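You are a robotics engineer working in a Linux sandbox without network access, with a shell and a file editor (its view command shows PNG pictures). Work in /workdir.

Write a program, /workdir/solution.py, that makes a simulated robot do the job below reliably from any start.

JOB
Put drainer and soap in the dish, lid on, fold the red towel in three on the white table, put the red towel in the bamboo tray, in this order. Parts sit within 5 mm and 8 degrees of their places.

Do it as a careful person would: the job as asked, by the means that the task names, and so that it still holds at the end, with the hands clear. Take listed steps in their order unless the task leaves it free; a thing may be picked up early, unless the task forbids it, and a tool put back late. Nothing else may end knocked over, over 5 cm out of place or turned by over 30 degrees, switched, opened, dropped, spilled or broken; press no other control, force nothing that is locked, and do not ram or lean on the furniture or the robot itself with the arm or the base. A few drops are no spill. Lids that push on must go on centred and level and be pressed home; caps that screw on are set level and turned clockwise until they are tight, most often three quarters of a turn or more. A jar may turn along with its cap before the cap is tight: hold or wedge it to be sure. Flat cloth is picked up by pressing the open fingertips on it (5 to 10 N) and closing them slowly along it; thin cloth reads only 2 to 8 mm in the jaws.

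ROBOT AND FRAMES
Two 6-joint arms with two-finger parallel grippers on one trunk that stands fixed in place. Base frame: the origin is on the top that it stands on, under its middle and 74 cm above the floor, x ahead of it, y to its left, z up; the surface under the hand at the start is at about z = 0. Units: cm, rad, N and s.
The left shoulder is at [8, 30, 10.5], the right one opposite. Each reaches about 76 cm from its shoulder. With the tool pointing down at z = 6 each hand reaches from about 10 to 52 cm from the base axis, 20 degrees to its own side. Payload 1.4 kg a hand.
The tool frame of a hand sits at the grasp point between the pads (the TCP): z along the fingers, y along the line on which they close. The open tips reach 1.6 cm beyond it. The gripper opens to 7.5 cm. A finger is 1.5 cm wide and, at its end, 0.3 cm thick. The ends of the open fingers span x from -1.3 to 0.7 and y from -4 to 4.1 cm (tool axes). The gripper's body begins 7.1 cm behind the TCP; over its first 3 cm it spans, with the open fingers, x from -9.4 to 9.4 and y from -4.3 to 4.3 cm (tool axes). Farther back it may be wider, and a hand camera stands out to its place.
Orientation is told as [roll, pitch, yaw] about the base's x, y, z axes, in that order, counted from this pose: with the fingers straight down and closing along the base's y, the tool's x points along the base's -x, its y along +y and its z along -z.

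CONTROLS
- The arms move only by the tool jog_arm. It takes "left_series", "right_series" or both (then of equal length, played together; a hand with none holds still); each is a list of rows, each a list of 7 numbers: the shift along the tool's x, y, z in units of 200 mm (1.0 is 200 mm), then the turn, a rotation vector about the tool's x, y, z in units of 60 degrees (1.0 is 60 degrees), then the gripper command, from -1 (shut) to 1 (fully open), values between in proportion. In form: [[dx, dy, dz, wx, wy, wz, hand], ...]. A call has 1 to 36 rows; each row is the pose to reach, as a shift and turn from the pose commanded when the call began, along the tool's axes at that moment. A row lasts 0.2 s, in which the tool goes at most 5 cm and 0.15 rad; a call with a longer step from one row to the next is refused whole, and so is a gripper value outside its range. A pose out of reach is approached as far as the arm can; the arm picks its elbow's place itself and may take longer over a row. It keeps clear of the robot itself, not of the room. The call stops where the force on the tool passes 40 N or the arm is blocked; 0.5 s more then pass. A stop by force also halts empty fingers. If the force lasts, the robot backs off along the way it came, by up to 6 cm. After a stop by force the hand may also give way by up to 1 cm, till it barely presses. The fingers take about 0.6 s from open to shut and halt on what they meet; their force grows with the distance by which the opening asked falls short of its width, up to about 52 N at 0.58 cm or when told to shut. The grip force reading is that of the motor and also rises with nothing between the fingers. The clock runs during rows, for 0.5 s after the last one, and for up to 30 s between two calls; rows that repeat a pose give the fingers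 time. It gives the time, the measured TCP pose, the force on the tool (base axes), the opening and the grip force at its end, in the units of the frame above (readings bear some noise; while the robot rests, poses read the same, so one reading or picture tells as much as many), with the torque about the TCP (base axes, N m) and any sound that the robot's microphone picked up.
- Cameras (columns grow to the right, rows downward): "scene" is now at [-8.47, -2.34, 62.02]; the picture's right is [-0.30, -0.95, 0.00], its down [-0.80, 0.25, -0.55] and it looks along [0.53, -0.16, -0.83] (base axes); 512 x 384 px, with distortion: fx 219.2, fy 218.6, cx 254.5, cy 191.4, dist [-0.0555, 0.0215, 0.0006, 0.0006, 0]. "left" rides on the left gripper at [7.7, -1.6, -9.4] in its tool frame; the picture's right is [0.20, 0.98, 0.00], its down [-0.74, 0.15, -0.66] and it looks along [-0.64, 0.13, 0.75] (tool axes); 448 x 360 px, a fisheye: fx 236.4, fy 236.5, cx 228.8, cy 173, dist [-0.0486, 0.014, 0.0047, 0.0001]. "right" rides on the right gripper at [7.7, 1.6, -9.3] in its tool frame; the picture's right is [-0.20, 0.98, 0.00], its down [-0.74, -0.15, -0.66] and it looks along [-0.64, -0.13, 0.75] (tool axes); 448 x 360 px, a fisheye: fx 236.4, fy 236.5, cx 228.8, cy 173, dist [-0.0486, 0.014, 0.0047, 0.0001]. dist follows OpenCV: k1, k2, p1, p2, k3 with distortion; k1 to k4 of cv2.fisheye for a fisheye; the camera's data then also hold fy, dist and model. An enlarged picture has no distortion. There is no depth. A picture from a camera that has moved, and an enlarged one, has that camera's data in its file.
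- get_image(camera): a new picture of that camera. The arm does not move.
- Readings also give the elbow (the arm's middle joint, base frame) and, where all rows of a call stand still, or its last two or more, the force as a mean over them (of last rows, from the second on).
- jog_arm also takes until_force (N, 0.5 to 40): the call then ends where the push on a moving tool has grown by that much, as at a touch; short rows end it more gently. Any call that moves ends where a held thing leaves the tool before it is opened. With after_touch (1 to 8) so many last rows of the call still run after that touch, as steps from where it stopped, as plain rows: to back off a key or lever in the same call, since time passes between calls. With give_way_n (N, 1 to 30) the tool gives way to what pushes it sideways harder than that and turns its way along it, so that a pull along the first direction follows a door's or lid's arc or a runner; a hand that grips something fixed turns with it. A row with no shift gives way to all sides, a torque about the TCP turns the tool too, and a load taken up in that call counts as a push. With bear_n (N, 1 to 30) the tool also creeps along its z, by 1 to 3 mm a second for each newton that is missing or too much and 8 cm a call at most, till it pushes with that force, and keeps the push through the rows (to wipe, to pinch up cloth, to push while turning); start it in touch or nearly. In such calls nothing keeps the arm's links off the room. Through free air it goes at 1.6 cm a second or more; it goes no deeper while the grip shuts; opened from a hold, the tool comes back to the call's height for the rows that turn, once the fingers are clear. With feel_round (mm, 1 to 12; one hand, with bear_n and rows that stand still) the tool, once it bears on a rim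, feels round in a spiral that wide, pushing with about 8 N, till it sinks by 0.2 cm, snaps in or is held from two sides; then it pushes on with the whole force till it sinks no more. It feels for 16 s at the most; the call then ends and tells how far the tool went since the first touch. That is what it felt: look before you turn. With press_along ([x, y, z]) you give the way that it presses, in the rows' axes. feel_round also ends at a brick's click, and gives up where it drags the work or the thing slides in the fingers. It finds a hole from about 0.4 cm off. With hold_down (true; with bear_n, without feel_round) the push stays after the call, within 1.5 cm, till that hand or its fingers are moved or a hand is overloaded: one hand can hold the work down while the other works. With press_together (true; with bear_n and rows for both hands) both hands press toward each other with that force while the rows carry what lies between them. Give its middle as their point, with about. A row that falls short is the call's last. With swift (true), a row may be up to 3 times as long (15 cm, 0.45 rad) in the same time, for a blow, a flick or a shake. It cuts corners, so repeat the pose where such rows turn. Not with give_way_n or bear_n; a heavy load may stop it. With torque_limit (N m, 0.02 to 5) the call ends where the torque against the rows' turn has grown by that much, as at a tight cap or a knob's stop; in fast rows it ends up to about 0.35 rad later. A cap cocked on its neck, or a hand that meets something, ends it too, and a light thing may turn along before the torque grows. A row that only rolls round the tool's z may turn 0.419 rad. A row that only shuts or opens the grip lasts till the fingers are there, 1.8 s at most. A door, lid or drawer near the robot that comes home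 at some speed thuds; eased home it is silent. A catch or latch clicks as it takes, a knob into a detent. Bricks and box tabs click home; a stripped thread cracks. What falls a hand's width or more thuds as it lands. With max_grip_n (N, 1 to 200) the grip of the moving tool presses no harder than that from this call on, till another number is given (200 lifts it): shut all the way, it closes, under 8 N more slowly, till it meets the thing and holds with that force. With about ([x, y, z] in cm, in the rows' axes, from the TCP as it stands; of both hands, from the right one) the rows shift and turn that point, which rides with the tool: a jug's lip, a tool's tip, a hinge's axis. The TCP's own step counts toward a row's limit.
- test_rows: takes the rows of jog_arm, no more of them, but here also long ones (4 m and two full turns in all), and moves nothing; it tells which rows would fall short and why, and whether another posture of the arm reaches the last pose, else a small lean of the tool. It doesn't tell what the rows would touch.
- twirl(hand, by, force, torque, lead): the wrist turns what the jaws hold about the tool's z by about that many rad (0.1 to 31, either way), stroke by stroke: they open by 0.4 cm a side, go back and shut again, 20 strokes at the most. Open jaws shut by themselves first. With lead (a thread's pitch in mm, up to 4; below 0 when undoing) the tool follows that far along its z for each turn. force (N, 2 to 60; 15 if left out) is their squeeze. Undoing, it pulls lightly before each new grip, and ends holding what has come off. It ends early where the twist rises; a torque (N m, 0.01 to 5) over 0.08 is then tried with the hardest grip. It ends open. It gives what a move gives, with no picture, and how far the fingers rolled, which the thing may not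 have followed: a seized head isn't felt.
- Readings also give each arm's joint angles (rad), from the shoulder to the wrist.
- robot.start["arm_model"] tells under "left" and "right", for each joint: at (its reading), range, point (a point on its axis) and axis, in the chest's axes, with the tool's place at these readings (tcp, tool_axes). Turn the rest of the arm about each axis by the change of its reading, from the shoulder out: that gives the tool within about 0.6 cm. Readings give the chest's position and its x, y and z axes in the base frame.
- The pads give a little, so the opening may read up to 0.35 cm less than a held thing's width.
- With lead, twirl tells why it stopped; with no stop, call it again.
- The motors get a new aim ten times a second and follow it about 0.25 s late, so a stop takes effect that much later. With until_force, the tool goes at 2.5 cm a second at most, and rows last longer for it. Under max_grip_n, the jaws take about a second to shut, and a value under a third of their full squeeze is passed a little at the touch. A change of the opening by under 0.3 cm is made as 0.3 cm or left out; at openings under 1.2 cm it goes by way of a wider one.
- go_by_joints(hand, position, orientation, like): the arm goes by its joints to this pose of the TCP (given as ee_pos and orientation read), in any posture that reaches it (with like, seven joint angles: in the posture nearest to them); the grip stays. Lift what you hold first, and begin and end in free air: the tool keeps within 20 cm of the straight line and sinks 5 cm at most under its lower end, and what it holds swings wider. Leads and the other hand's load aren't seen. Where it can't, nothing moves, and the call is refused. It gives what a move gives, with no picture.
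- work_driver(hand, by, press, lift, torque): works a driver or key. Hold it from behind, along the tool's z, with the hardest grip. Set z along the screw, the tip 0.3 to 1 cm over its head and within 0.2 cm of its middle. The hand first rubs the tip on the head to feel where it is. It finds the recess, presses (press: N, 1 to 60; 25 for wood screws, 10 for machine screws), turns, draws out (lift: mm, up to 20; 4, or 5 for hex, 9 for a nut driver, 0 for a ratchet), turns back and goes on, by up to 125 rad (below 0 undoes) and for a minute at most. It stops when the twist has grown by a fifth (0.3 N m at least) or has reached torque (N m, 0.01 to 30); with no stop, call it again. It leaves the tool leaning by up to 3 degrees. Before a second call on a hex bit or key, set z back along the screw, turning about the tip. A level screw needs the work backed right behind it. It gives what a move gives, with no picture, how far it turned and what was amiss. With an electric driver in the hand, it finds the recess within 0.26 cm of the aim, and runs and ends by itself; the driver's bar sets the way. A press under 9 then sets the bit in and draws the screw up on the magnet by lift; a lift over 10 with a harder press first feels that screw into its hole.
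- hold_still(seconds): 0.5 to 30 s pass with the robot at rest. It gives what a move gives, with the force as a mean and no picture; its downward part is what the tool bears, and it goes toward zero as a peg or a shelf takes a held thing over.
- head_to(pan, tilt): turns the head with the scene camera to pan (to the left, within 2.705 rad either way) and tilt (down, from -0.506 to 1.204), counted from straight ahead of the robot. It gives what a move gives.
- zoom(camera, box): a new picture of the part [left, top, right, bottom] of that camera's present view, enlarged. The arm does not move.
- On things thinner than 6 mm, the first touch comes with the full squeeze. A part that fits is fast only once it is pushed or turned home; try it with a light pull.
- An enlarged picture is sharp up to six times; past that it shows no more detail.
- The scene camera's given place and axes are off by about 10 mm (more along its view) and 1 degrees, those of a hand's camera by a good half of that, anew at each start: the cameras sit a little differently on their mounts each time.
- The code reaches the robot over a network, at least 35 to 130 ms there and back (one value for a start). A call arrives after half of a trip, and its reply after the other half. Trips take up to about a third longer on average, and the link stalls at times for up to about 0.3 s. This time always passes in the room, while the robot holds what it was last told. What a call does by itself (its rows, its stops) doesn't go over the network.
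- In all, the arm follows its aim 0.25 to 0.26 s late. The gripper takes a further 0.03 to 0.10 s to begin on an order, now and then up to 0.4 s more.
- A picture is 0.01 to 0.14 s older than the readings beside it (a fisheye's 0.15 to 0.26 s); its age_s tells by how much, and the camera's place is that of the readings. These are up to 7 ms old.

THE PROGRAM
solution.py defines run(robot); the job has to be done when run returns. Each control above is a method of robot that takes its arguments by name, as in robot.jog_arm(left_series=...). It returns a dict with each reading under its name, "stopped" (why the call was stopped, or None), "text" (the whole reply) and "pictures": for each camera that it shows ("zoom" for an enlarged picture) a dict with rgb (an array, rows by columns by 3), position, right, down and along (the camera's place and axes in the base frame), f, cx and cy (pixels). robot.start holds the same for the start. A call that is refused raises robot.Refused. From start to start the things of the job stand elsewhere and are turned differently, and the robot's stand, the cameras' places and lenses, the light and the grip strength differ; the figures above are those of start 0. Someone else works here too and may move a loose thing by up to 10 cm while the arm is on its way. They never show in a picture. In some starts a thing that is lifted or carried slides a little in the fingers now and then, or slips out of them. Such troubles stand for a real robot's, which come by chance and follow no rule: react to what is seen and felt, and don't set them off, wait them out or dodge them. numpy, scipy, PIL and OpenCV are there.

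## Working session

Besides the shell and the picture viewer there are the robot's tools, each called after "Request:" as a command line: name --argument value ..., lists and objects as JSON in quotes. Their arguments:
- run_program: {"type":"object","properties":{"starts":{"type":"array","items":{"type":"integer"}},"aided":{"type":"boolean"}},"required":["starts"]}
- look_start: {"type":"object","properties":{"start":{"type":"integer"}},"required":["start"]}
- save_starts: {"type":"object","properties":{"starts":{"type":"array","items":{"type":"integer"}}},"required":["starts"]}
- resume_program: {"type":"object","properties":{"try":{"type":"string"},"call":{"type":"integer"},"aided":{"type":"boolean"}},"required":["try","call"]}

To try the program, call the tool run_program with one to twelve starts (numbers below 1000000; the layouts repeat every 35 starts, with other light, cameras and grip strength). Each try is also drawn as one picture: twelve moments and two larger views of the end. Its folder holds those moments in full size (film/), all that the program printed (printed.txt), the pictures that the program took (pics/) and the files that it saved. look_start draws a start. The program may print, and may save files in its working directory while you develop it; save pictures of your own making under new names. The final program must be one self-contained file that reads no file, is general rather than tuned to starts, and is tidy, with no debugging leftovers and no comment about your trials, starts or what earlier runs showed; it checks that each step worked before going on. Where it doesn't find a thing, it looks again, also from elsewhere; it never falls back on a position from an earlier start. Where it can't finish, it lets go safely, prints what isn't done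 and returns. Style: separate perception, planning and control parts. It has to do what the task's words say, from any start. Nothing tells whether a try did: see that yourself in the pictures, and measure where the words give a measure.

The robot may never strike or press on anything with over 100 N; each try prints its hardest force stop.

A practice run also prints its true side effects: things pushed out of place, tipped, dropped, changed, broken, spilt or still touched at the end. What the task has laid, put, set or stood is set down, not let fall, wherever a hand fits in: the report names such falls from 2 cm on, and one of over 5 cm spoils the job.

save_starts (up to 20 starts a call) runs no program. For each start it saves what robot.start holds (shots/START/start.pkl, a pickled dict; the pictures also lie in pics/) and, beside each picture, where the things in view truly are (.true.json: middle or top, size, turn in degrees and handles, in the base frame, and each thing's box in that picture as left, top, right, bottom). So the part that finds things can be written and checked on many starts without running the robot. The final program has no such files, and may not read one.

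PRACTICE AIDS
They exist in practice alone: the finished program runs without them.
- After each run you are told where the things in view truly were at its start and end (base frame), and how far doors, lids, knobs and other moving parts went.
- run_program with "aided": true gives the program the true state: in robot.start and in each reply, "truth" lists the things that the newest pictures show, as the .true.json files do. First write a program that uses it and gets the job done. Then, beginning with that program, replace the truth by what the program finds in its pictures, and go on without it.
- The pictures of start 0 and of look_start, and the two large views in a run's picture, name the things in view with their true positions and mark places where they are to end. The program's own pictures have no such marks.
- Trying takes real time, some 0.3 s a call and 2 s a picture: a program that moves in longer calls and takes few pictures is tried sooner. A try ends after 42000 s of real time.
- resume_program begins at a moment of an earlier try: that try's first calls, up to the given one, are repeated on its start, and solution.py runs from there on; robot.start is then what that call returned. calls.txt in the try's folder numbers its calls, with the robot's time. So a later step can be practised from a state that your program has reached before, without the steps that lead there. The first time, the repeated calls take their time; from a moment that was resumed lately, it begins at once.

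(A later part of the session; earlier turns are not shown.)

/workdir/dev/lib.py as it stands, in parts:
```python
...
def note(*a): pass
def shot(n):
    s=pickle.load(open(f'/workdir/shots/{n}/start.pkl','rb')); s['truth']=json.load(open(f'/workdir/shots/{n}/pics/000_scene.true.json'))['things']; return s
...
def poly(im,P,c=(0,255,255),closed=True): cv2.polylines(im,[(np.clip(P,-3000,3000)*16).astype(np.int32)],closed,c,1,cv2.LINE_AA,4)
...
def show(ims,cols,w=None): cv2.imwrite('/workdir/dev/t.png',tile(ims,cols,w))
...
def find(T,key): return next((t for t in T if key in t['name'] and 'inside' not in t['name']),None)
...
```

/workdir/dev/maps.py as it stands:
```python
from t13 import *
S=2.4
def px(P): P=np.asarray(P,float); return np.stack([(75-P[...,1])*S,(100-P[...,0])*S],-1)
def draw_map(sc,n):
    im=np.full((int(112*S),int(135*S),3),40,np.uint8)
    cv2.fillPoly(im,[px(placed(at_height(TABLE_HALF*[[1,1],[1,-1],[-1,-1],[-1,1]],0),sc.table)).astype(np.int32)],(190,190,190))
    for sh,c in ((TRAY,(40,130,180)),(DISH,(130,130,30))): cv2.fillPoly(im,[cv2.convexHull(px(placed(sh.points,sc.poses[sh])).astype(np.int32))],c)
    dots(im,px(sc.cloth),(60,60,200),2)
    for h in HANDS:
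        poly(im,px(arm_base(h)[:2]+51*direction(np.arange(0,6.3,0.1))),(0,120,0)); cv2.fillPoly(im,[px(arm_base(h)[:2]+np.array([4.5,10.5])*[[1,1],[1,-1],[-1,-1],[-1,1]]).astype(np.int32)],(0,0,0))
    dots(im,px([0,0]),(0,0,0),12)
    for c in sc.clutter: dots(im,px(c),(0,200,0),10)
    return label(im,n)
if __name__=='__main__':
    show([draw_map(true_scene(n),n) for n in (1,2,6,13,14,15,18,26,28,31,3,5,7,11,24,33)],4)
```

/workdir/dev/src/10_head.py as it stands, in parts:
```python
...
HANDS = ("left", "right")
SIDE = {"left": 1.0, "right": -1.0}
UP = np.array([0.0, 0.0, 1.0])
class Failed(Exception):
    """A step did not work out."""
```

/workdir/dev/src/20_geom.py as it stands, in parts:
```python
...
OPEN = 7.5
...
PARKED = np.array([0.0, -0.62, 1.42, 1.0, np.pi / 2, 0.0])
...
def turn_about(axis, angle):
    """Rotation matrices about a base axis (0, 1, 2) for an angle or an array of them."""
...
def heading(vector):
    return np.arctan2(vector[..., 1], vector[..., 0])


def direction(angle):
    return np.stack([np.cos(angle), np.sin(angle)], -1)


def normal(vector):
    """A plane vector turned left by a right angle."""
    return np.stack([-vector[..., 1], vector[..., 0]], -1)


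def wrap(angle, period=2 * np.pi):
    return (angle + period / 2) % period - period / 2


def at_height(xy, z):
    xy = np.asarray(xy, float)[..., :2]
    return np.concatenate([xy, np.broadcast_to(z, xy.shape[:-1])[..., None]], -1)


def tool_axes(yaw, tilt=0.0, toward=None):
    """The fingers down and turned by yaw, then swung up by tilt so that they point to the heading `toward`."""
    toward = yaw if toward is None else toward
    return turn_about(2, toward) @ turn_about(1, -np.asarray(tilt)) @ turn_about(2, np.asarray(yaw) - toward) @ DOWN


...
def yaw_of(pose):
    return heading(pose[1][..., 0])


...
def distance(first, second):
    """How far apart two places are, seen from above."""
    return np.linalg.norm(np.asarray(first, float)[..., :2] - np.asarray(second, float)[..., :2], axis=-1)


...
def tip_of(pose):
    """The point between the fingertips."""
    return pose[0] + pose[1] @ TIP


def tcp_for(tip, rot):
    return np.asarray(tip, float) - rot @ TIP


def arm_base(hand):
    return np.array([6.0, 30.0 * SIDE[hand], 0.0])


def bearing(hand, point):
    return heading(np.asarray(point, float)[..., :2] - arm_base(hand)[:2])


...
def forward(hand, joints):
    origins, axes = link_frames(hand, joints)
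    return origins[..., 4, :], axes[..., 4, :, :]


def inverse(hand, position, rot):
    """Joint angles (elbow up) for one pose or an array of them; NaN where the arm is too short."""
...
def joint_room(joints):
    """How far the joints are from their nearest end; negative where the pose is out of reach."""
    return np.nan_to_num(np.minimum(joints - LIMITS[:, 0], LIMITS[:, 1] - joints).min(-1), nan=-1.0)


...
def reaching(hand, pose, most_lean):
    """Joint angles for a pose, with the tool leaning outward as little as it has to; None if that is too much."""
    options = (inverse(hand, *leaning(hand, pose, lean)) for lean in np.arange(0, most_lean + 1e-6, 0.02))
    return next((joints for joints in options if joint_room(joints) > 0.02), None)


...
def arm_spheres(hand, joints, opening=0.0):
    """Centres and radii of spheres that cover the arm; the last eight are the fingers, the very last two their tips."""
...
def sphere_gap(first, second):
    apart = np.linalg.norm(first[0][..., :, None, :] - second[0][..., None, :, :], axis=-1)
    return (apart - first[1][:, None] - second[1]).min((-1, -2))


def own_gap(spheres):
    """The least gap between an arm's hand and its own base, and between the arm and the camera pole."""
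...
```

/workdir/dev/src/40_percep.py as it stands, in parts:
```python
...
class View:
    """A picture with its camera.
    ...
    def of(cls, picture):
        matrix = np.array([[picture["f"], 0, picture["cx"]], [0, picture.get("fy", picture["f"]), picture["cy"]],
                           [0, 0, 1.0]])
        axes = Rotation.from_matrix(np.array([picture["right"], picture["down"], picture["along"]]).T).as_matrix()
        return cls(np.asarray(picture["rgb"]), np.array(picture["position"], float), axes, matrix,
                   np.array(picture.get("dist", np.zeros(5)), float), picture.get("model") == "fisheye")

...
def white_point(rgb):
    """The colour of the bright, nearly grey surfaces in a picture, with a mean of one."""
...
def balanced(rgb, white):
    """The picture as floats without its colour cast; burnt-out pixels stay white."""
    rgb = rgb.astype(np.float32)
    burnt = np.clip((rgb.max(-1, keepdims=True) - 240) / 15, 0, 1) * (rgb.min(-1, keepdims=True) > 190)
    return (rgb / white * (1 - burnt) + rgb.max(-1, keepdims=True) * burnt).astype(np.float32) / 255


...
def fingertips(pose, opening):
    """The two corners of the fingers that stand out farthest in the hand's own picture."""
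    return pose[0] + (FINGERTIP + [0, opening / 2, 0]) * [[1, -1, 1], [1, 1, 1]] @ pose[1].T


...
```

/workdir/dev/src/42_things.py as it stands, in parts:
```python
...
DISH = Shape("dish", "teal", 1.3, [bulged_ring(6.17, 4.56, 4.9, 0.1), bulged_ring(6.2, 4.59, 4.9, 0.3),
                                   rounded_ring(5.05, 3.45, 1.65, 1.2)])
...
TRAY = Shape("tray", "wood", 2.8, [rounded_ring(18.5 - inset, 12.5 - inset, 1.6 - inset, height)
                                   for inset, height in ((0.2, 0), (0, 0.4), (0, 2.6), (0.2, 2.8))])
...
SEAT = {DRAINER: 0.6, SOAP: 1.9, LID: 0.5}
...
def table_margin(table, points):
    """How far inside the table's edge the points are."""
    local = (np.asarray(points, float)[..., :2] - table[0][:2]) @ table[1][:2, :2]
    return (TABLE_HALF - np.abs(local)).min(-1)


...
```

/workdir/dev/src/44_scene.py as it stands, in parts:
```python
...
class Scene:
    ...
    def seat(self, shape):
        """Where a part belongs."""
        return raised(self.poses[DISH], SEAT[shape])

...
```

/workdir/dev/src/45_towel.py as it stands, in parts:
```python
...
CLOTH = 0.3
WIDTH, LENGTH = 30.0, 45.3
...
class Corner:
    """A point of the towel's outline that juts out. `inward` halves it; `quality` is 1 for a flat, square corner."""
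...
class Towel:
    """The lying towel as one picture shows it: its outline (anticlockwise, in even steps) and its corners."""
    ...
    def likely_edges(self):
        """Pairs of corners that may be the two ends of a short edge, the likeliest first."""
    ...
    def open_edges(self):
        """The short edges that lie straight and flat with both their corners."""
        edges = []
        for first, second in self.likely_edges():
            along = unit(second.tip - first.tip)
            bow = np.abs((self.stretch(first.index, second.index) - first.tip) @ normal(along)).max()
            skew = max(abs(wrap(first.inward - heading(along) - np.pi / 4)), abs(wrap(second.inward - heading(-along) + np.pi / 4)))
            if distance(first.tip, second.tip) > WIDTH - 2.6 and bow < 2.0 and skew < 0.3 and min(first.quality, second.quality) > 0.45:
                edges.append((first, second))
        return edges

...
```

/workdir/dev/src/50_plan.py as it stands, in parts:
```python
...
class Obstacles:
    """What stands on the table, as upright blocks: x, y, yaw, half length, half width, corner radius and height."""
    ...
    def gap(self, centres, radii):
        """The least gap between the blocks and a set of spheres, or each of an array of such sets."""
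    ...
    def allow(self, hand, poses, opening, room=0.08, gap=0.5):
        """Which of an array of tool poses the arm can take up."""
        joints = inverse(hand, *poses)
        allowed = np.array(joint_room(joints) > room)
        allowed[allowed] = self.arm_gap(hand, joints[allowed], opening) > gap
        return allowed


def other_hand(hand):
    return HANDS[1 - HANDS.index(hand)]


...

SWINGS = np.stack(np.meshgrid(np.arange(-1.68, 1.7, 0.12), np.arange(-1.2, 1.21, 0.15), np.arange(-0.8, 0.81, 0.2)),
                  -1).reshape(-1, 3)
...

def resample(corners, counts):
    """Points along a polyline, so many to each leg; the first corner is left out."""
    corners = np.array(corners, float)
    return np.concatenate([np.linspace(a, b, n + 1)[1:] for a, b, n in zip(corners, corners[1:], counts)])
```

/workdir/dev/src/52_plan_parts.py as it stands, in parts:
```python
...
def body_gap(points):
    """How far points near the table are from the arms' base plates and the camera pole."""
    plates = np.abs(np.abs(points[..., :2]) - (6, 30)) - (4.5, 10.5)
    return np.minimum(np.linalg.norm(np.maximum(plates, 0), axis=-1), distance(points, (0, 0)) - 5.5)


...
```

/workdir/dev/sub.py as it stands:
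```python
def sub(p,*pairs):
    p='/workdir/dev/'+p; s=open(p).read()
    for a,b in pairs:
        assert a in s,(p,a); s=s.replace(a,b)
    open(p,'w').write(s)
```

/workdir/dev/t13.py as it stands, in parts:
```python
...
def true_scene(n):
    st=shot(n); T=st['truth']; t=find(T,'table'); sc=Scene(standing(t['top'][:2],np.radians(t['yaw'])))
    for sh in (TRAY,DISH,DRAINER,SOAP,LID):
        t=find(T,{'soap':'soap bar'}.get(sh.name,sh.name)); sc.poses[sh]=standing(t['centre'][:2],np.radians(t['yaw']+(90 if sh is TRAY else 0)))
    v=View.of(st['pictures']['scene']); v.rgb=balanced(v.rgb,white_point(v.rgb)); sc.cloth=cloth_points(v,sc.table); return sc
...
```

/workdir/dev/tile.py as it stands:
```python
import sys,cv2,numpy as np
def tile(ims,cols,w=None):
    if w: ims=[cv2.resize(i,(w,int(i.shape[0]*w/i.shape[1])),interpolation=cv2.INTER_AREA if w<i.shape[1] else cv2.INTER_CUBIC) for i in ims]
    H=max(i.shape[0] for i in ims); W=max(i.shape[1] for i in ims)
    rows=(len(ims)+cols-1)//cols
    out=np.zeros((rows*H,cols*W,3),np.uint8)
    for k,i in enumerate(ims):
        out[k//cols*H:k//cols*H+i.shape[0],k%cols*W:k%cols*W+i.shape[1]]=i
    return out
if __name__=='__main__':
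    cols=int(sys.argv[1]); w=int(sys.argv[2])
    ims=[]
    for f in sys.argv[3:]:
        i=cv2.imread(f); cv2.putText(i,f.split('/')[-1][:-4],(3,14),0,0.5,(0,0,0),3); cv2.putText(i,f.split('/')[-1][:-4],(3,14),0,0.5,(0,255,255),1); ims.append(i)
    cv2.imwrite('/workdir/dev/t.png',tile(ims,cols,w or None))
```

View /workdir/dev/t.png

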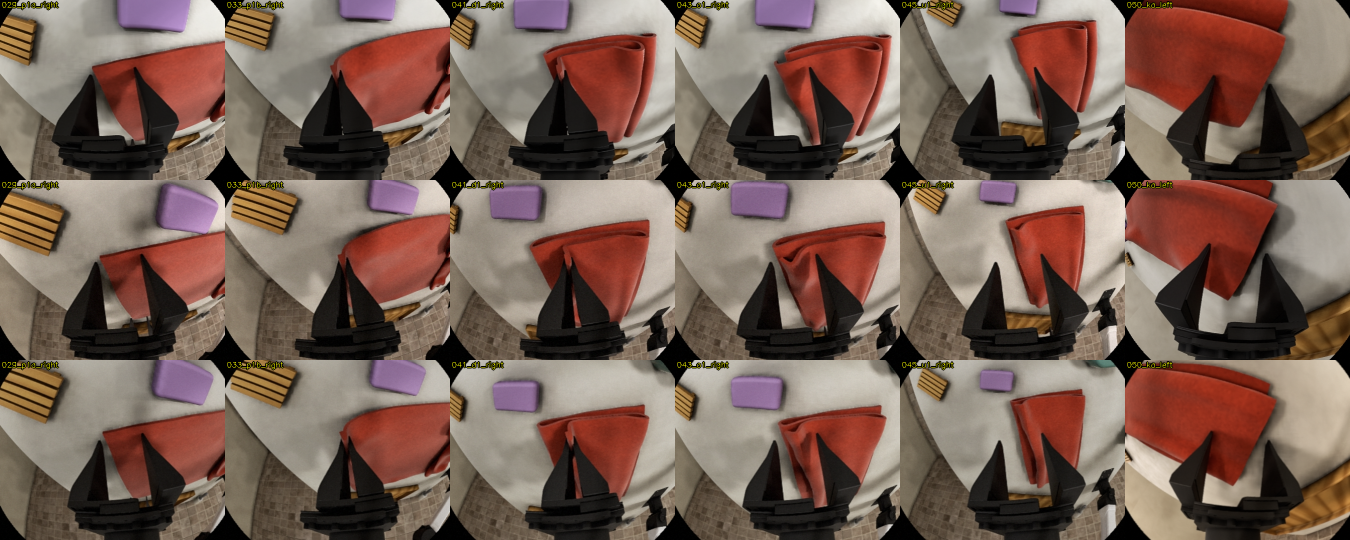

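```bash
cd /workdir && python3 - <<'EOF'
p='/workdir/dev/src/50_plan.py'
s=open(p).read()
a=s.index('SWINGS = np.stack'); b=s.index('def resample')
open('/workdir/dev/exp/oldsteer.py','w').write(s[a:b])
open(p,'w').write(s[:a]+s[b:])
import sys; sys.path.insert(0,'/workdir/dev')
from sub import sub
sub('src/45_towel.py',("min(first.quality, second.quality) > 0.45","min(first.quality, second.quality) > 0.6"))
EOF
cat > dev/src/54_plan_towel.py <<'EOF'
# ======================================================================================================================
# Planning: handling the towel
# ======================================================================================================================
# A site is a place on the table with a heading: (x, y, yaw). The hands work abreast along that heading. A stroke is a
# list of legs, each played without a stop, and a leg is a list of marks (ahead, height) for the fingertips.

@dataclass(frozen=True)
class Nip:
    """A way of pinching cloth: the opening, how far the outer finger lands within the edge, and its lean downward."""
    opening: float
    inset: float
    lean: float

    @property
    def depth(self):
        return self.inset + self.opening / 2


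AT_CORNER, AT_EDGE, AT_STACK = Nip(4.5, 1.6, 0.0), Nip(4.8, -1.0, 0.09), Nip(7.0, -1.5, 0.22)
SIDE_INSET = 1.6
SPREAD_HALF, FOLD_HALF = 11.5, WIDTH / 2 - SIDE_INSET - 0.2
LIFTED, CLOTH_HOVER = 4.0, 6.5

SPREAD = [[(7, 48)], [(2, 42), (-9, 36), (-26, 22.5), (-23, 4.5)]]
TOUCH_DOWN = [[(-2, 47)], [(1.5, 42.5), (9.5, 38), (15, 35.5)]]
ZIGZAG = [[(15, 29.2)], [(11, 27.5), (-3, 13.6)], [(2.4, 12.8), (6.5, 11.1), (9.7, 8.1), (11.8, 2.6)]]
LAY_IN = [[(-11.5, 32)], [(-11.5, 26.5), (-5.5, 21.5), (9, 7), (10.7, 3.6)]]

TILTS = np.arange(-0.7, 0.71, 0.1)
SITES = np.array(list(itertools.product(range(10, 62, 2), range(-30, 42, 2), np.radians(range(-70, 71, 10)))))
SWINGS = np.array(list(itertools.product(np.arange(-2.04, 2.1, 0.12), np.arange(-0.9, 0.91, 0.15), np.arange(-0.8, 0.81, 0.2))))
SWUNG = turn_about(2, SWINGS[:, 2]) @ turn_about(0, SWINGS[:, 1]) @ turn_about(1, SWINGS[:, 0])
FEW_SWINGS = np.all(np.abs(wrap(SWINGS, np.array([0.36, 0.3, 0.4]))) < 0.01, 1) & (np.abs(SWINGS[:, 1:]).max(1) < 0.7)
# The cost of swinging the tool about the held edge, about the line of travel and about the vertical.
LOOSE, HANGING, LANDING = np.array([0.01, 0.1, 0.1]), np.array([0.01, 0.6, 0.3]), np.array([3.0, 5.0, 5.0])


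@dataclass
class Pinch:
    """Where a hand takes the cloth, and the tool's orientation there."""
    corner: Corner
    spot: np.ndarray
    rot: np.ndarray
    nip: Nip
    cost: float


@dataclass
class Hold:
    """Cloth in one hand or both: each tool's orientation in a site's axes, and half the way from hand to hand."""
    grips: dict
    half: float
    hanging: np.ndarray
    landing: np.ndarray


def hinge(value):
    return np.maximum(value, 0)


def at_site(sites, ahead, across):
    along = direction(sites[..., 2])
    return sites[..., :2] + np.asarray(ahead)[..., None] * along + np.asarray(across)[..., None] * normal(along)


def site_between(left, right):
    return np.append((left[:2] + right[:2]) / 2, heading(normal(right - left)))


def rigid_things(scene, without=()):
    return Obstacles(replace(scene, cloth=np.zeros((0, 3))), without)


def pinch_costs(hand, spots, outward, nip, obstacles):
    """For places and the headings of the outer finger: the tool's possible orientations, and how awkward each is."""
    flips, tilts = np.array(list(itertools.product((-np.pi / 2, np.pi / 2), TILTS))).T
    rots = (turn_about(2, outward) @ turn_about(1, nip.lean))[..., None, :, :] @ tool_axes(flips, tilts)
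    tcps = tcp_for(at_height(spots, CLOTH)[..., None, :], rots)
    joints = inverse(hand, tcps, rots)
    allowed = obstacles.allow(hand, (tcps, rots), nip.opening, gap=0.3) & (joint_room(inverse(hand, tcps + 2.5 * UP, rots)) > 0.03)
    cost = 0.5 * np.abs(tilts) + 2 * tilts ** 2 + 3 * hinge(0.25 - joint_room(joints))
    for farther in (1.0, 2.2):
        cost += 0.3 * (joint_room(inverse(hand, tcps + at_height(farther * direction(bearing(hand, tcps)), 2.0), rots)) < 0.02)
    return rots, np.where(allowed, cost, np.inf)


def strain(hand, sites, marks, half, grips, stiffness):
    """For each site, how far the tool has to swing from its grip to get to these marks."""
    rots = turn_about(2, sites[:, 2])[:, None] @ SWUNG[FEW_SWINGS] @ grips[..., None, :, :]
    total = 0.0
    for ahead, height in marks:
        tips = at_height(at_site(sites, ahead, SIDE[hand] * half), height)
        room = joint_room(inverse(hand, tcp_for(tips[:, None], rots), rots))
        total += (SWINGS[FEW_SWINGS] ** 2 @ stiffness + 2 * hinge(0.25 - room) + 20 * (room < 0.08)).min(1)
        total += sum(0.15 * hinge(19 - distance(tips, arm_base(either))) for either in HANDS)
    return total


def steer(hand, start, tips, yaws, grip, stiffness, obstacles, others):
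    """Poses along a path of the fingertips that keep the arm in reach and clear, and that turn smoothly; or None."""
    layers, last, total = [], inverse(hand, *start)[None], np.zeros(1)
    last_turn = Rotation.from_matrix(start[1]).as_quat()[None]
    for tip, yaw, weights, other in zip(tips, yaws, stiffness, others):
        options, cost = turn_about(2, yaw) @ SWUNG @ grip, SWINGS ** 2 @ weights
        joints = inverse(hand, tcp_for(tip, options), options)
        keep = np.flatnonzero(joint_room(joints) > 0.08)
        keep = keep[np.argsort(cost[keep])[:500]]
        centres, radii = spheres = arm_spheres(hand, joints[keep])
        gaps = [own_gap(spheres), sphere_gap(spheres, other), (centres[:, 9:-6, 2] - radii[9:-6]).min(-1),
                obstacles.gap(centres[:, 9:-6], radii[9:-6])]
        keep = keep[np.min(gaps, 0) > 1.0]
        if not len(keep):
            return None
        turn = Rotation.from_matrix(options[keep]).as_quat()
        through = total + (2 * np.arccos(np.clip(np.abs(turn @ last_turn.T), 0, 1))) ** 2
        through[np.abs(joints[keep, None] - last).max(-1) > 1.3] = np.inf
        total, last, last_turn = through.min(1) + cost[keep], joints[keep], turn
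        layers.append((options[keep], through.argmin(1)))
    pick, chosen = total.argmin(), []
    for options, came_from in reversed(layers):
        chosen.append(options[pick])
        pick = came_from[pick]
    return [(tcp_for(tip, rot), rot) for tip, rot in zip(tips, reversed(chosen))] if np.isfinite(total.min()) else None


def plan_stroke(hold, poses, yaw, site, stroke, obstacles):
    """For each leg of a stroke, the paths of the holding hands, which start at these poses and with this heading; or None."""
    tips = np.array([tip_of(poses[hand]) for hand in hold.grips])
    last = np.array([*tips.mean(0)[:2], yaw, distance(tips[0], tips[-1]) / 2, tips[:, 2].mean()])
    legs = []
    for marks in stroke:
        stations = [last] + [np.array([*at_site(site, ahead, 0), site[2], hold.half, height]) for ahead, height in marks]
        if stations[1][4] > last[4] + 20:
            stations.insert(1, last + (stations[1] - last) * ([0.3, 0.3, 0.4, 0.4, 0.42] if hold.half else [0, 0, 0, 0, 1]))
            stations[1][:2] -= (0 if hold.half else 10) * direction(yaw)
        steps = np.linalg.norm(np.diff(stations, axis=0) * [1, 1, 14, 1, 1], axis=1)
        legs.append(resample(stations, (steps / 4).astype(int) + 1))
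        last = stations[-1]
    stations, paths = np.concatenate(legs), {}
    stiffness = [hold.hanging] * (len(stations) - 1) + [hold.landing]
    for hand, grip in hold.grips.items():
        other = other_hand(hand)
        others = [arm_spheres(other, inverse(other, *pose)) for pose in paths.get(other, [poses[other]] * len(stations))]
        if other in hold.grips and other not in paths:
            others = [arm_spheres(other, PARKED * [1, 1, 0, 0, 1, 1])] * len(stations)
        tips = at_height(at_site(stations, 0, SIDE[hand] * stations[:, 3]), stations[:, 4])
        paths[hand] = steer(hand, poses[hand], tips, stations[:, 2], grip, stiffness, obstacles, others)
        if paths[hand] is None:
            return None
    ends = np.cumsum([0] + [len(leg) for leg in legs])
    return [{hand: path[first:last] for hand, path in paths.items()} for first, last in zip(ends, ends[1:])]


def floor_room(scene, sites, near, far, only=None):
    """For each site, how much free table there is round a towel that lies from `near` to `far`, or only round one thing."""
    ahead, across = np.array(list(itertools.product(np.linspace(near, far, 4), np.linspace(-WIDTH / 2, WIDTH / 2, 6)))).T
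    points = at_site(sites[:, None], ahead, across)
    obstacles = rigid_things(scene, [shape for shape in scene.poses if only and shape is not only])
    room = obstacles.gap(at_height(points, -20.0), np.zeros(len(ahead)))
    return room if only else np.minimum(room, np.minimum(body_gap(points), table_margin(scene.table, points)).min(-1))


def reach_guess(sites, marks):
    """A quick measure of how far sites are out of both arms' easy reach."""
    reaches = np.array([distance(at_site(sites, ahead, SIDE[hand] * FOLD_HALF), arm_base(hand)) for hand in HANDS for ahead in marks])
    return 0.1 * hinge(reaches - 48).max(0) + hinge(reaches - 60).max(0) + 0.3 * hinge(19 - reaches).max(0)


def upright_grip(hand):
    return tool_axes(-SIDE[hand] * np.pi / 2)


def spread_sites(scene):
    """Sites for spreading the towel with its far edge there, the best first."""
    cost = reach_guess(SITES, (0, -24)) + 0.3 * SITES[:, 2] ** 2 + (distance(SITES, (48, 0)) / 30) ** 2
    sites, cost = SITES[cost < 4], cost[cost < 4]
    room = floor_room(scene, sites, -12, 3)
    cost += 0.2 * hinge(3 - room) + 0.6 * hinge(1 - room) + 0.1 * hinge(-floor_room(scene, sites, -30, -12))
    cost += 0.3 * hinge(1.5 - floor_room(scene, sites, -32, -12, DISH)) + 0.15 * hinge(1 - floor_room(scene, sites, 3, 8, DISH))
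    sites, cost = sites[np.argsort(cost)[:250]], np.sort(cost)[:250]
    for hand in HANDS:
        for ahead in (-3, 0, 3):
            spots = at_site(sites, ahead - AT_EDGE.depth, SIDE[hand] * FOLD_HALF)
            cost += np.minimum(pinch_costs(hand, spots, sites[:, 2], AT_EDGE, rigid_things(scene))[1].min(-1), 5) / 3
        cost += strain(hand, sites, [SPREAD[0][0], *SPREAD[1][-2:]], SPREAD_HALF, tool_axes(0.0), LOOSE)
    note('spread site', sites[cost.argmin()], cost.min())
    return sites[np.argsort(cost)]


def fold_sites(scene, grips, near):
    """Sites for folding the towel with its lowest edge there, the best first."""
    cost = reach_guess(SITES, (13, -3)) + 0.3 * SITES[:, 2] ** 2 + (distance(SITES, near) / 30) ** 2
    cost += 5 * hinge(np.abs(wrap(SITES[:, 2] - heading(SITES[:, :2] + (8, 0)))) - 1.0)
    sites, cost = SITES[cost < 4], cost[cost < 4]
    room = floor_room(scene, sites, -2, 18)
    cost += 0.25 * hinge(3 - room) + hinge(1 - room) + 0.2 * hinge(-floor_room(scene, sites, -6, -2))
    sites, cost = sites[np.argsort(cost)[:250]], np.sort(cost)[:250]
    for hand, grip in grips.items():
        cost += strain(hand, sites, [TOUCH_DOWN[0][0], (17, 35), (-5, 13)], FOLD_HALF, grip, HANGING)
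        cost += strain(hand, sites, [(10, 2.6), (14, 2.6)], FOLD_HALF, grip, LANDING) / 2
    carrier = min(HANDS, key=lambda hand: distance(arm_base(hand), scene.poses[TRAY][0]))
    ends = [pinch_costs(carrier, at_site(sites, 8, side * (WIDTH / 2 - AT_STACK.depth + 0.7)), sites[:, 2] + side * np.pi / 2,
                        AT_STACK, rigid_things(scene))[1].min(-1) for side in (-1, 1)]
    cost += np.minimum(np.min(ends, 0), 6)
    note('fold site', sites[cost.argmin()], cost.min())
    return sites[np.argsort(cost)]


def hover_pose(hand, pinch, height):
    joints = reaching(hand, (tcp_for(at_height(pinch.spot, height), pinch.rot), pinch.rot), 0.5)
    if joints is None:
        raise Failed(f"the {hand} hand cannot reach the towel")
    return forward(hand, joints)


def ranked_pinches(hand, corner, spot, outward, nip, obstacles, extra=lambda rots: 0.0):
    rots, costs = pinch_costs(hand, spot, outward, nip, obstacles)
    rots, costs = rots.reshape(-1, 3, 3), (costs + extra(rots)).ravel()
    return [Pinch(corner, spot, rots[k], nip, costs[k]) for k in np.argsort(costs)[:12] if np.isfinite(costs[k])]


def corner_pinches(hand, corner, obstacles, turn=0.0):
    """Ways to take a corner anyhow, the best first, for a hand that will then turn by this angle."""
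    def extra(rots):
        askew = np.abs(rots[..., :2, 1] @ normal(direction(corner.inward)))
        return 0.4 * askew ** 2 + 0.5 * hinge(np.abs(wrap(heading(rots[..., 1]) - np.pi / 2 + turn + SIDE[hand] * 0.5)) - 1.2)

    spot = corner.tip + AT_CORNER.depth * direction(corner.inward)
    return ranked_pinches(hand, corner, spot, corner.inward + np.radians(np.arange(0, 180, 15)), AT_CORNER, obstacles, extra)


def edge_pinches(hand, corner, obstacles):
    """Ways to take the far edge of the flat towel next to this corner, the best first."""
    outward = corner.inward + SIDE[hand] * 0.75 * np.pi
    spot = at_site(np.append(corner.tip, outward), -AT_EDGE.depth, -SIDE[hand] * SIDE_INSET)
    return ranked_pinches(hand, corner, spot, outward, AT_EDGE, obstacles)


def best_pair(lefts, rights):
    """The best pinches of both hands with which the arms keep clear of each other, or None."""
    for pair in sorted(itertools.product(lefts, rights), key=lambda pair: pair[0].cost + pair[1].cost):
        spheres = [arm_spheres(hand, inverse(hand, *hover_pose(hand, pinch, 2.0)), OPEN) for hand, pinch in zip(HANDS, pair)]
        if sphere_gap(*spheres) > 2.0:
            return dict(zip(HANDS, pair))
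    return None


@dataclass
class Move:
    """The towel is taken by these pinches, with the hands abreast of heading `yaw`, and laid down at a site."""
    pinches: dict
    yaw: float
    hold: Hold
    site: np.ndarray


def first_workable(scene, pinches, yaw, hold, sites, stroke):
    poses = {hand: hover_pose(hand, pinches[hand], LIFTED) if hand in pinches else forward(hand, PARKED) for hand in HANDS}
    return next((Move(pinches, yaw, hold, site) for site in sites
                 if plan_stroke(hold, poses, yaw, site, stroke, rigid_things(scene))), None)


def grips_of(pinches, yaw):
    return {hand: turn_about(1, -pinch.nip.lean) @ turn_about(2, -yaw) @ pinch.rot for hand, pinch in pinches.items()}


def plan_spread(towel, scene):
    """Lifts the towel by the likeliest two corners and lays it down with its other end flat; or None."""
    sites, obstacles = spread_sites(scene)[[0, 3, 10, 30, 60]], rigid_things(scene)
    for ends in towel.likely_edges()[:1]:
        for left, right in sorted(itertools.permutations(ends), key=lambda pair: abs(site_between(pair[0].tip, pair[1].tip)[2] - 0.3)):
            yaw = site_between(left.tip, right.tip)[2]
            pinches = best_pair(*(corner_pinches(hand, corner, obstacles, sites[0, 2] - yaw) for hand, corner in zip(HANDS, (left, right))))
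            move = pinches and first_workable(scene, pinches, yaw, Hold(grips_of(pinches, yaw), SPREAD_HALF, LOOSE, LOOSE), sites, SPREAD)
            if move:
                return move
    return None


def plan_fold(towel, scene):
    """Lifts the towel by a short edge that lies open and lays it down in three layers; or None."""
    for right, left in towel.open_edges():
        edge = site_between(left.tip, right.tip)
        corners = {hand: replace(corner, inward=edge[2] - SIDE[hand] * 0.75 * np.pi) for hand, corner in zip(HANDS, (left, right))}
        pinches = abs(edge[2]) < 1.5 and best_pair(*(edge_pinches(hand, corners[hand], rigid_things(scene)) for hand in HANDS))
        if pinches:
            hold = Hold(grips_of(pinches, edge[2]), FOLD_HALF, HANGING, LANDING)
            sites = fold_sites(scene, hold.grips, at_site(edge, -22, 0))[[0, 3, 10, 30, 60]]
            return first_workable(scene, pinches, edge[2], hold, sites, TOUCH_DOWN + ZIGZAG)
    return None


def plan_stow(stack, scene):
    """Lifts the folded towel, which lies at this site, by one end and lays it along the tray; or None."""
    tray, options = scene.poses[TRAY], []
    for hand, yaw in itertools.product(HANDS, stack[2] + np.array([0, np.pi])):
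        end = Corner(stack[:2] + stack[3] / 2 * direction(yaw), yaw + np.pi)
        sites = np.array([[*tray[0][:2], yaw + wrap(yaw_of(tray) - yaw, np.pi) + turn] for turn in (-np.pi, 0, np.pi)])
        for pinch in ranked_pinches(hand, end, end.tip - AT_STACK.depth * direction(yaw), yaw, AT_STACK, rigid_things(scene)):
            grips = grips_of({hand: pinch}, yaw)
            costs = pinch.cost + strain(hand, sites, [LAY_IN[0][0], LAY_IN[1][1]], 0.0, grips[hand], 3 * HANGING)
            costs += strain(hand, sites, LAY_IN[1][-1:], 0.0, grips[hand], LANDING * [0.2, 1, 1]) + 0.05 * (sites[:, 2] - yaw) ** 2
            options += [(cost, {hand: pinch}, yaw, grips, site) for cost, site in zip(costs, sites) if cost < 4]
    for cost, pinches, yaw, grips, site in sorted(options, key=lambda option: option[0])[:8]:
        move = first_workable(scene, pinches, yaw, Hold(grips, 0.0, HANGING, LANDING * [0.2, 1, 1]), [site], LAY_IN)
        if move:
            note('stow', cost, yaw, site, [np.arcsin(grip[1, 2]) for grip in grips.values()])
            return move
    return None


EOF
cat > dev/t22.py <<'EOF'
from maps import *
import lib,t13
notes=[]
t13.__dict__['note']=lambda *a: notes.append(a)
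class FT:
    def __init__(s,site): s.e=[[Corner(at_site(site,0,sd*15.),0.) for sd in (-1,1)]]
    def open_edges(s): return s.e
def rect(site,a,b,h=15.): return px(at_site(site,np.array([a,a,b,b]),np.array([-h,h,h,-h])))
ims=[]
for n in map(int,sys.argv[1:]) if len(sys.argv)>1 else range(35):
    sc=true_scene(n)
    for sh in SEAT: sc.poses[sh]=sc.seat(sh)
    st=shot(n); t=find(st['truth'],'towel'); v=View.of(st['pictures']['scene']); v.rgb=balanced(v.rgb,white_point(v.rgb)); tw=Towel(v,t['centre'][:2])
    C=np.array(t['own_corners']); pair=[min(tw.corners,key=lambda c:distance(c.tip,C[k])) for k in (2,3)]; off=C[3,:2]-pair[1].tip
    for c in pair: c.tip=c.tip+off
    tw.likely_edges=lambda:[pair]
    im=draw_map(sc,n); t0=time.time(); notes.clear(); line=f'{n}'
    tl=lambda m:[round(float(np.arccos(-p.rot[2,2])),1) for p in m.pinches.values()]
    m=plan_spread(tw,sc); site=m.site if m else notes[0][1]; line+=f' spread {site} c{notes[0][2]:.1f} '+(f'{tl(m)} y{m.yaw:.1f}' if m else 'NONE'); poly(im,rect(site,0,-30),(255,0,0))
    notes.clear(); m=plan_fold(FT(site),sc)
    if notes:
        site=m.site if m else notes[0][1]; line+=f' | fold {site} c{notes[0][2]:.1f} '+(f'{tl(m)}' if m else 'NONE'); poly(im,rect(site,0,16),(0,0,255))
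        notes.clear(); m=plan_stow(np.array([*at_site(site,8,0),site[2]+np.pi/2,30]),sc)
        line+=' | stow '+(f'c{notes[0][1]:.1f} {wrap(m.yaw):.1f}>{m.site[2]-m.yaw+wrap(m.yaw):.1f} {notes[0][4][0]:.1f}' if m else 'NONE')
    else: line+=' | no edge pinch'
    print(line,f'{time.time()-t0:.0f}s',flush=True); ims.append(im)
show(ims[:16],4)
EOF
cd dev && python3 t22.py 1 2 6 13 14 15 18 26 28 31 3 5 7 11 24 33
```

```text
1 spread [42.    6.   -0.52] c0.3 [0.0, 0.4] y0.4 | fold [30.    8.   -0.17] c0.3 [0.1, 0.1] | stow NONE 6s
2 spread [42.    6.   -0.52] c0.3 [0.0, 0.4] y0.9 | fold [28.   12.   -0.17] c0.3 [0.1, 0.1] | stow c0.6 1.4>2.5 -0.3 7s
6 spread [40.   -4.   -0.35] c0.3 [0.0, 0.1] y0.8 | fold [30.   10.   -0.17] c0.3 [0.1, 0.1] | stow c0.1 1.4>2.6 0.0 7s
13 spread [38.   4.  -0.7] c0.8 [0.0, 0.6] y0.7 | fold [30.   16.   -0.17] c0.7 [0.1, 0.1] | stow c0.5 1.4>2.2 -0.3 7s
14 spread [44.   16.   -0.35] c1.1 [0.0, 0.7] y0.6 | fold [26.   22.   -0.17] c0.5 [0.1, 0.2] | stow c1.2 1.4>2.1 -0.3 7s
15 spread [44.   16.   -0.35] c1.2 [0.0, 0.5] y0.3 | fold [28.   22.   -0.17] c0.4 [0.1, 0.2] | stow c0.4 1.4>2.7 -0.1 7s
18 spread [46.   14.   -0.52] c1.2 [0.0, 0.5] y1.1 | fold [32.   16.   -0.17] c0.3 [0.2, 0.2] | stow c0.3 1.4>2.7 -0.1 7s
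26 spread [48.  0.  0.] c1.8 [0.0, 0.6] y0.4 | fold [38.  6.  0.] c1.1 [0.1, 0.1] | stow c1.7 1.6>2.3 -0.5 7s
28 spread [42.    6.   -0.52] c0.3 [0.0, 0.1] y0.5 | fold [30.   10.   -0.17] c0.3 [0.1, 0.1] | stow c0.3 1.4>2.8 -0.1 7s
31 spread [42.    6.   -0.52] c0.3 [0.0, 0.4] y0.0 | fold [30.    8.   -0.17] c0.3 [0.1, 0.1] | stow c0.9 1.4>2.5 -0.2 7s
3 spread [46.  2.  0.] c0.3 [0.0, 0.2] y1.3 | fold [30.    2.   -0.17] c0.5 [0.1, 0.1] | stow c0.1 1.4>0.1 0.0 8s
5 spread [44.    2.   -0.17] c0.4 [0.0, 0.0] y0.6 | fold [32.   -4.    0.17] c0.3 [0.1, 0.1] | stow c0.1 1.7>2.6 0.0 7s
7 spread [42.  0.  0.] c0.5 [0.0, 0.0] y0.9 | fold [26.   -2.    0.17] c1.0 [0.1, 0.1] | stow c0.1 1.7>3.0 0.0 7s
11 spread [40.   -4.   -0.17] c0.9 [0.0, 0.0] y1.4 | fold [ 18.   -10.     0.52] c2.4 [0.1, 0.1] | stow c0.1 2.1>3.0 0.0 7s
24 spread [ 42.   -10.     0.52] c0.4 [0.3, 0.1] y1.4 | fold [ 28.   -16.     0.17] c0.5 [0.1, 0.1] | stow c0.1 1.7>2.7 0.0 7s
33 spread [42.    0.   -0.17] c0.2 [0.0, 0.5] y1.2 | fold [26.  4.  0.] c0.2 [0.1, 0.1] | stow c0.2 1.6>3.2 0.0 8s
```

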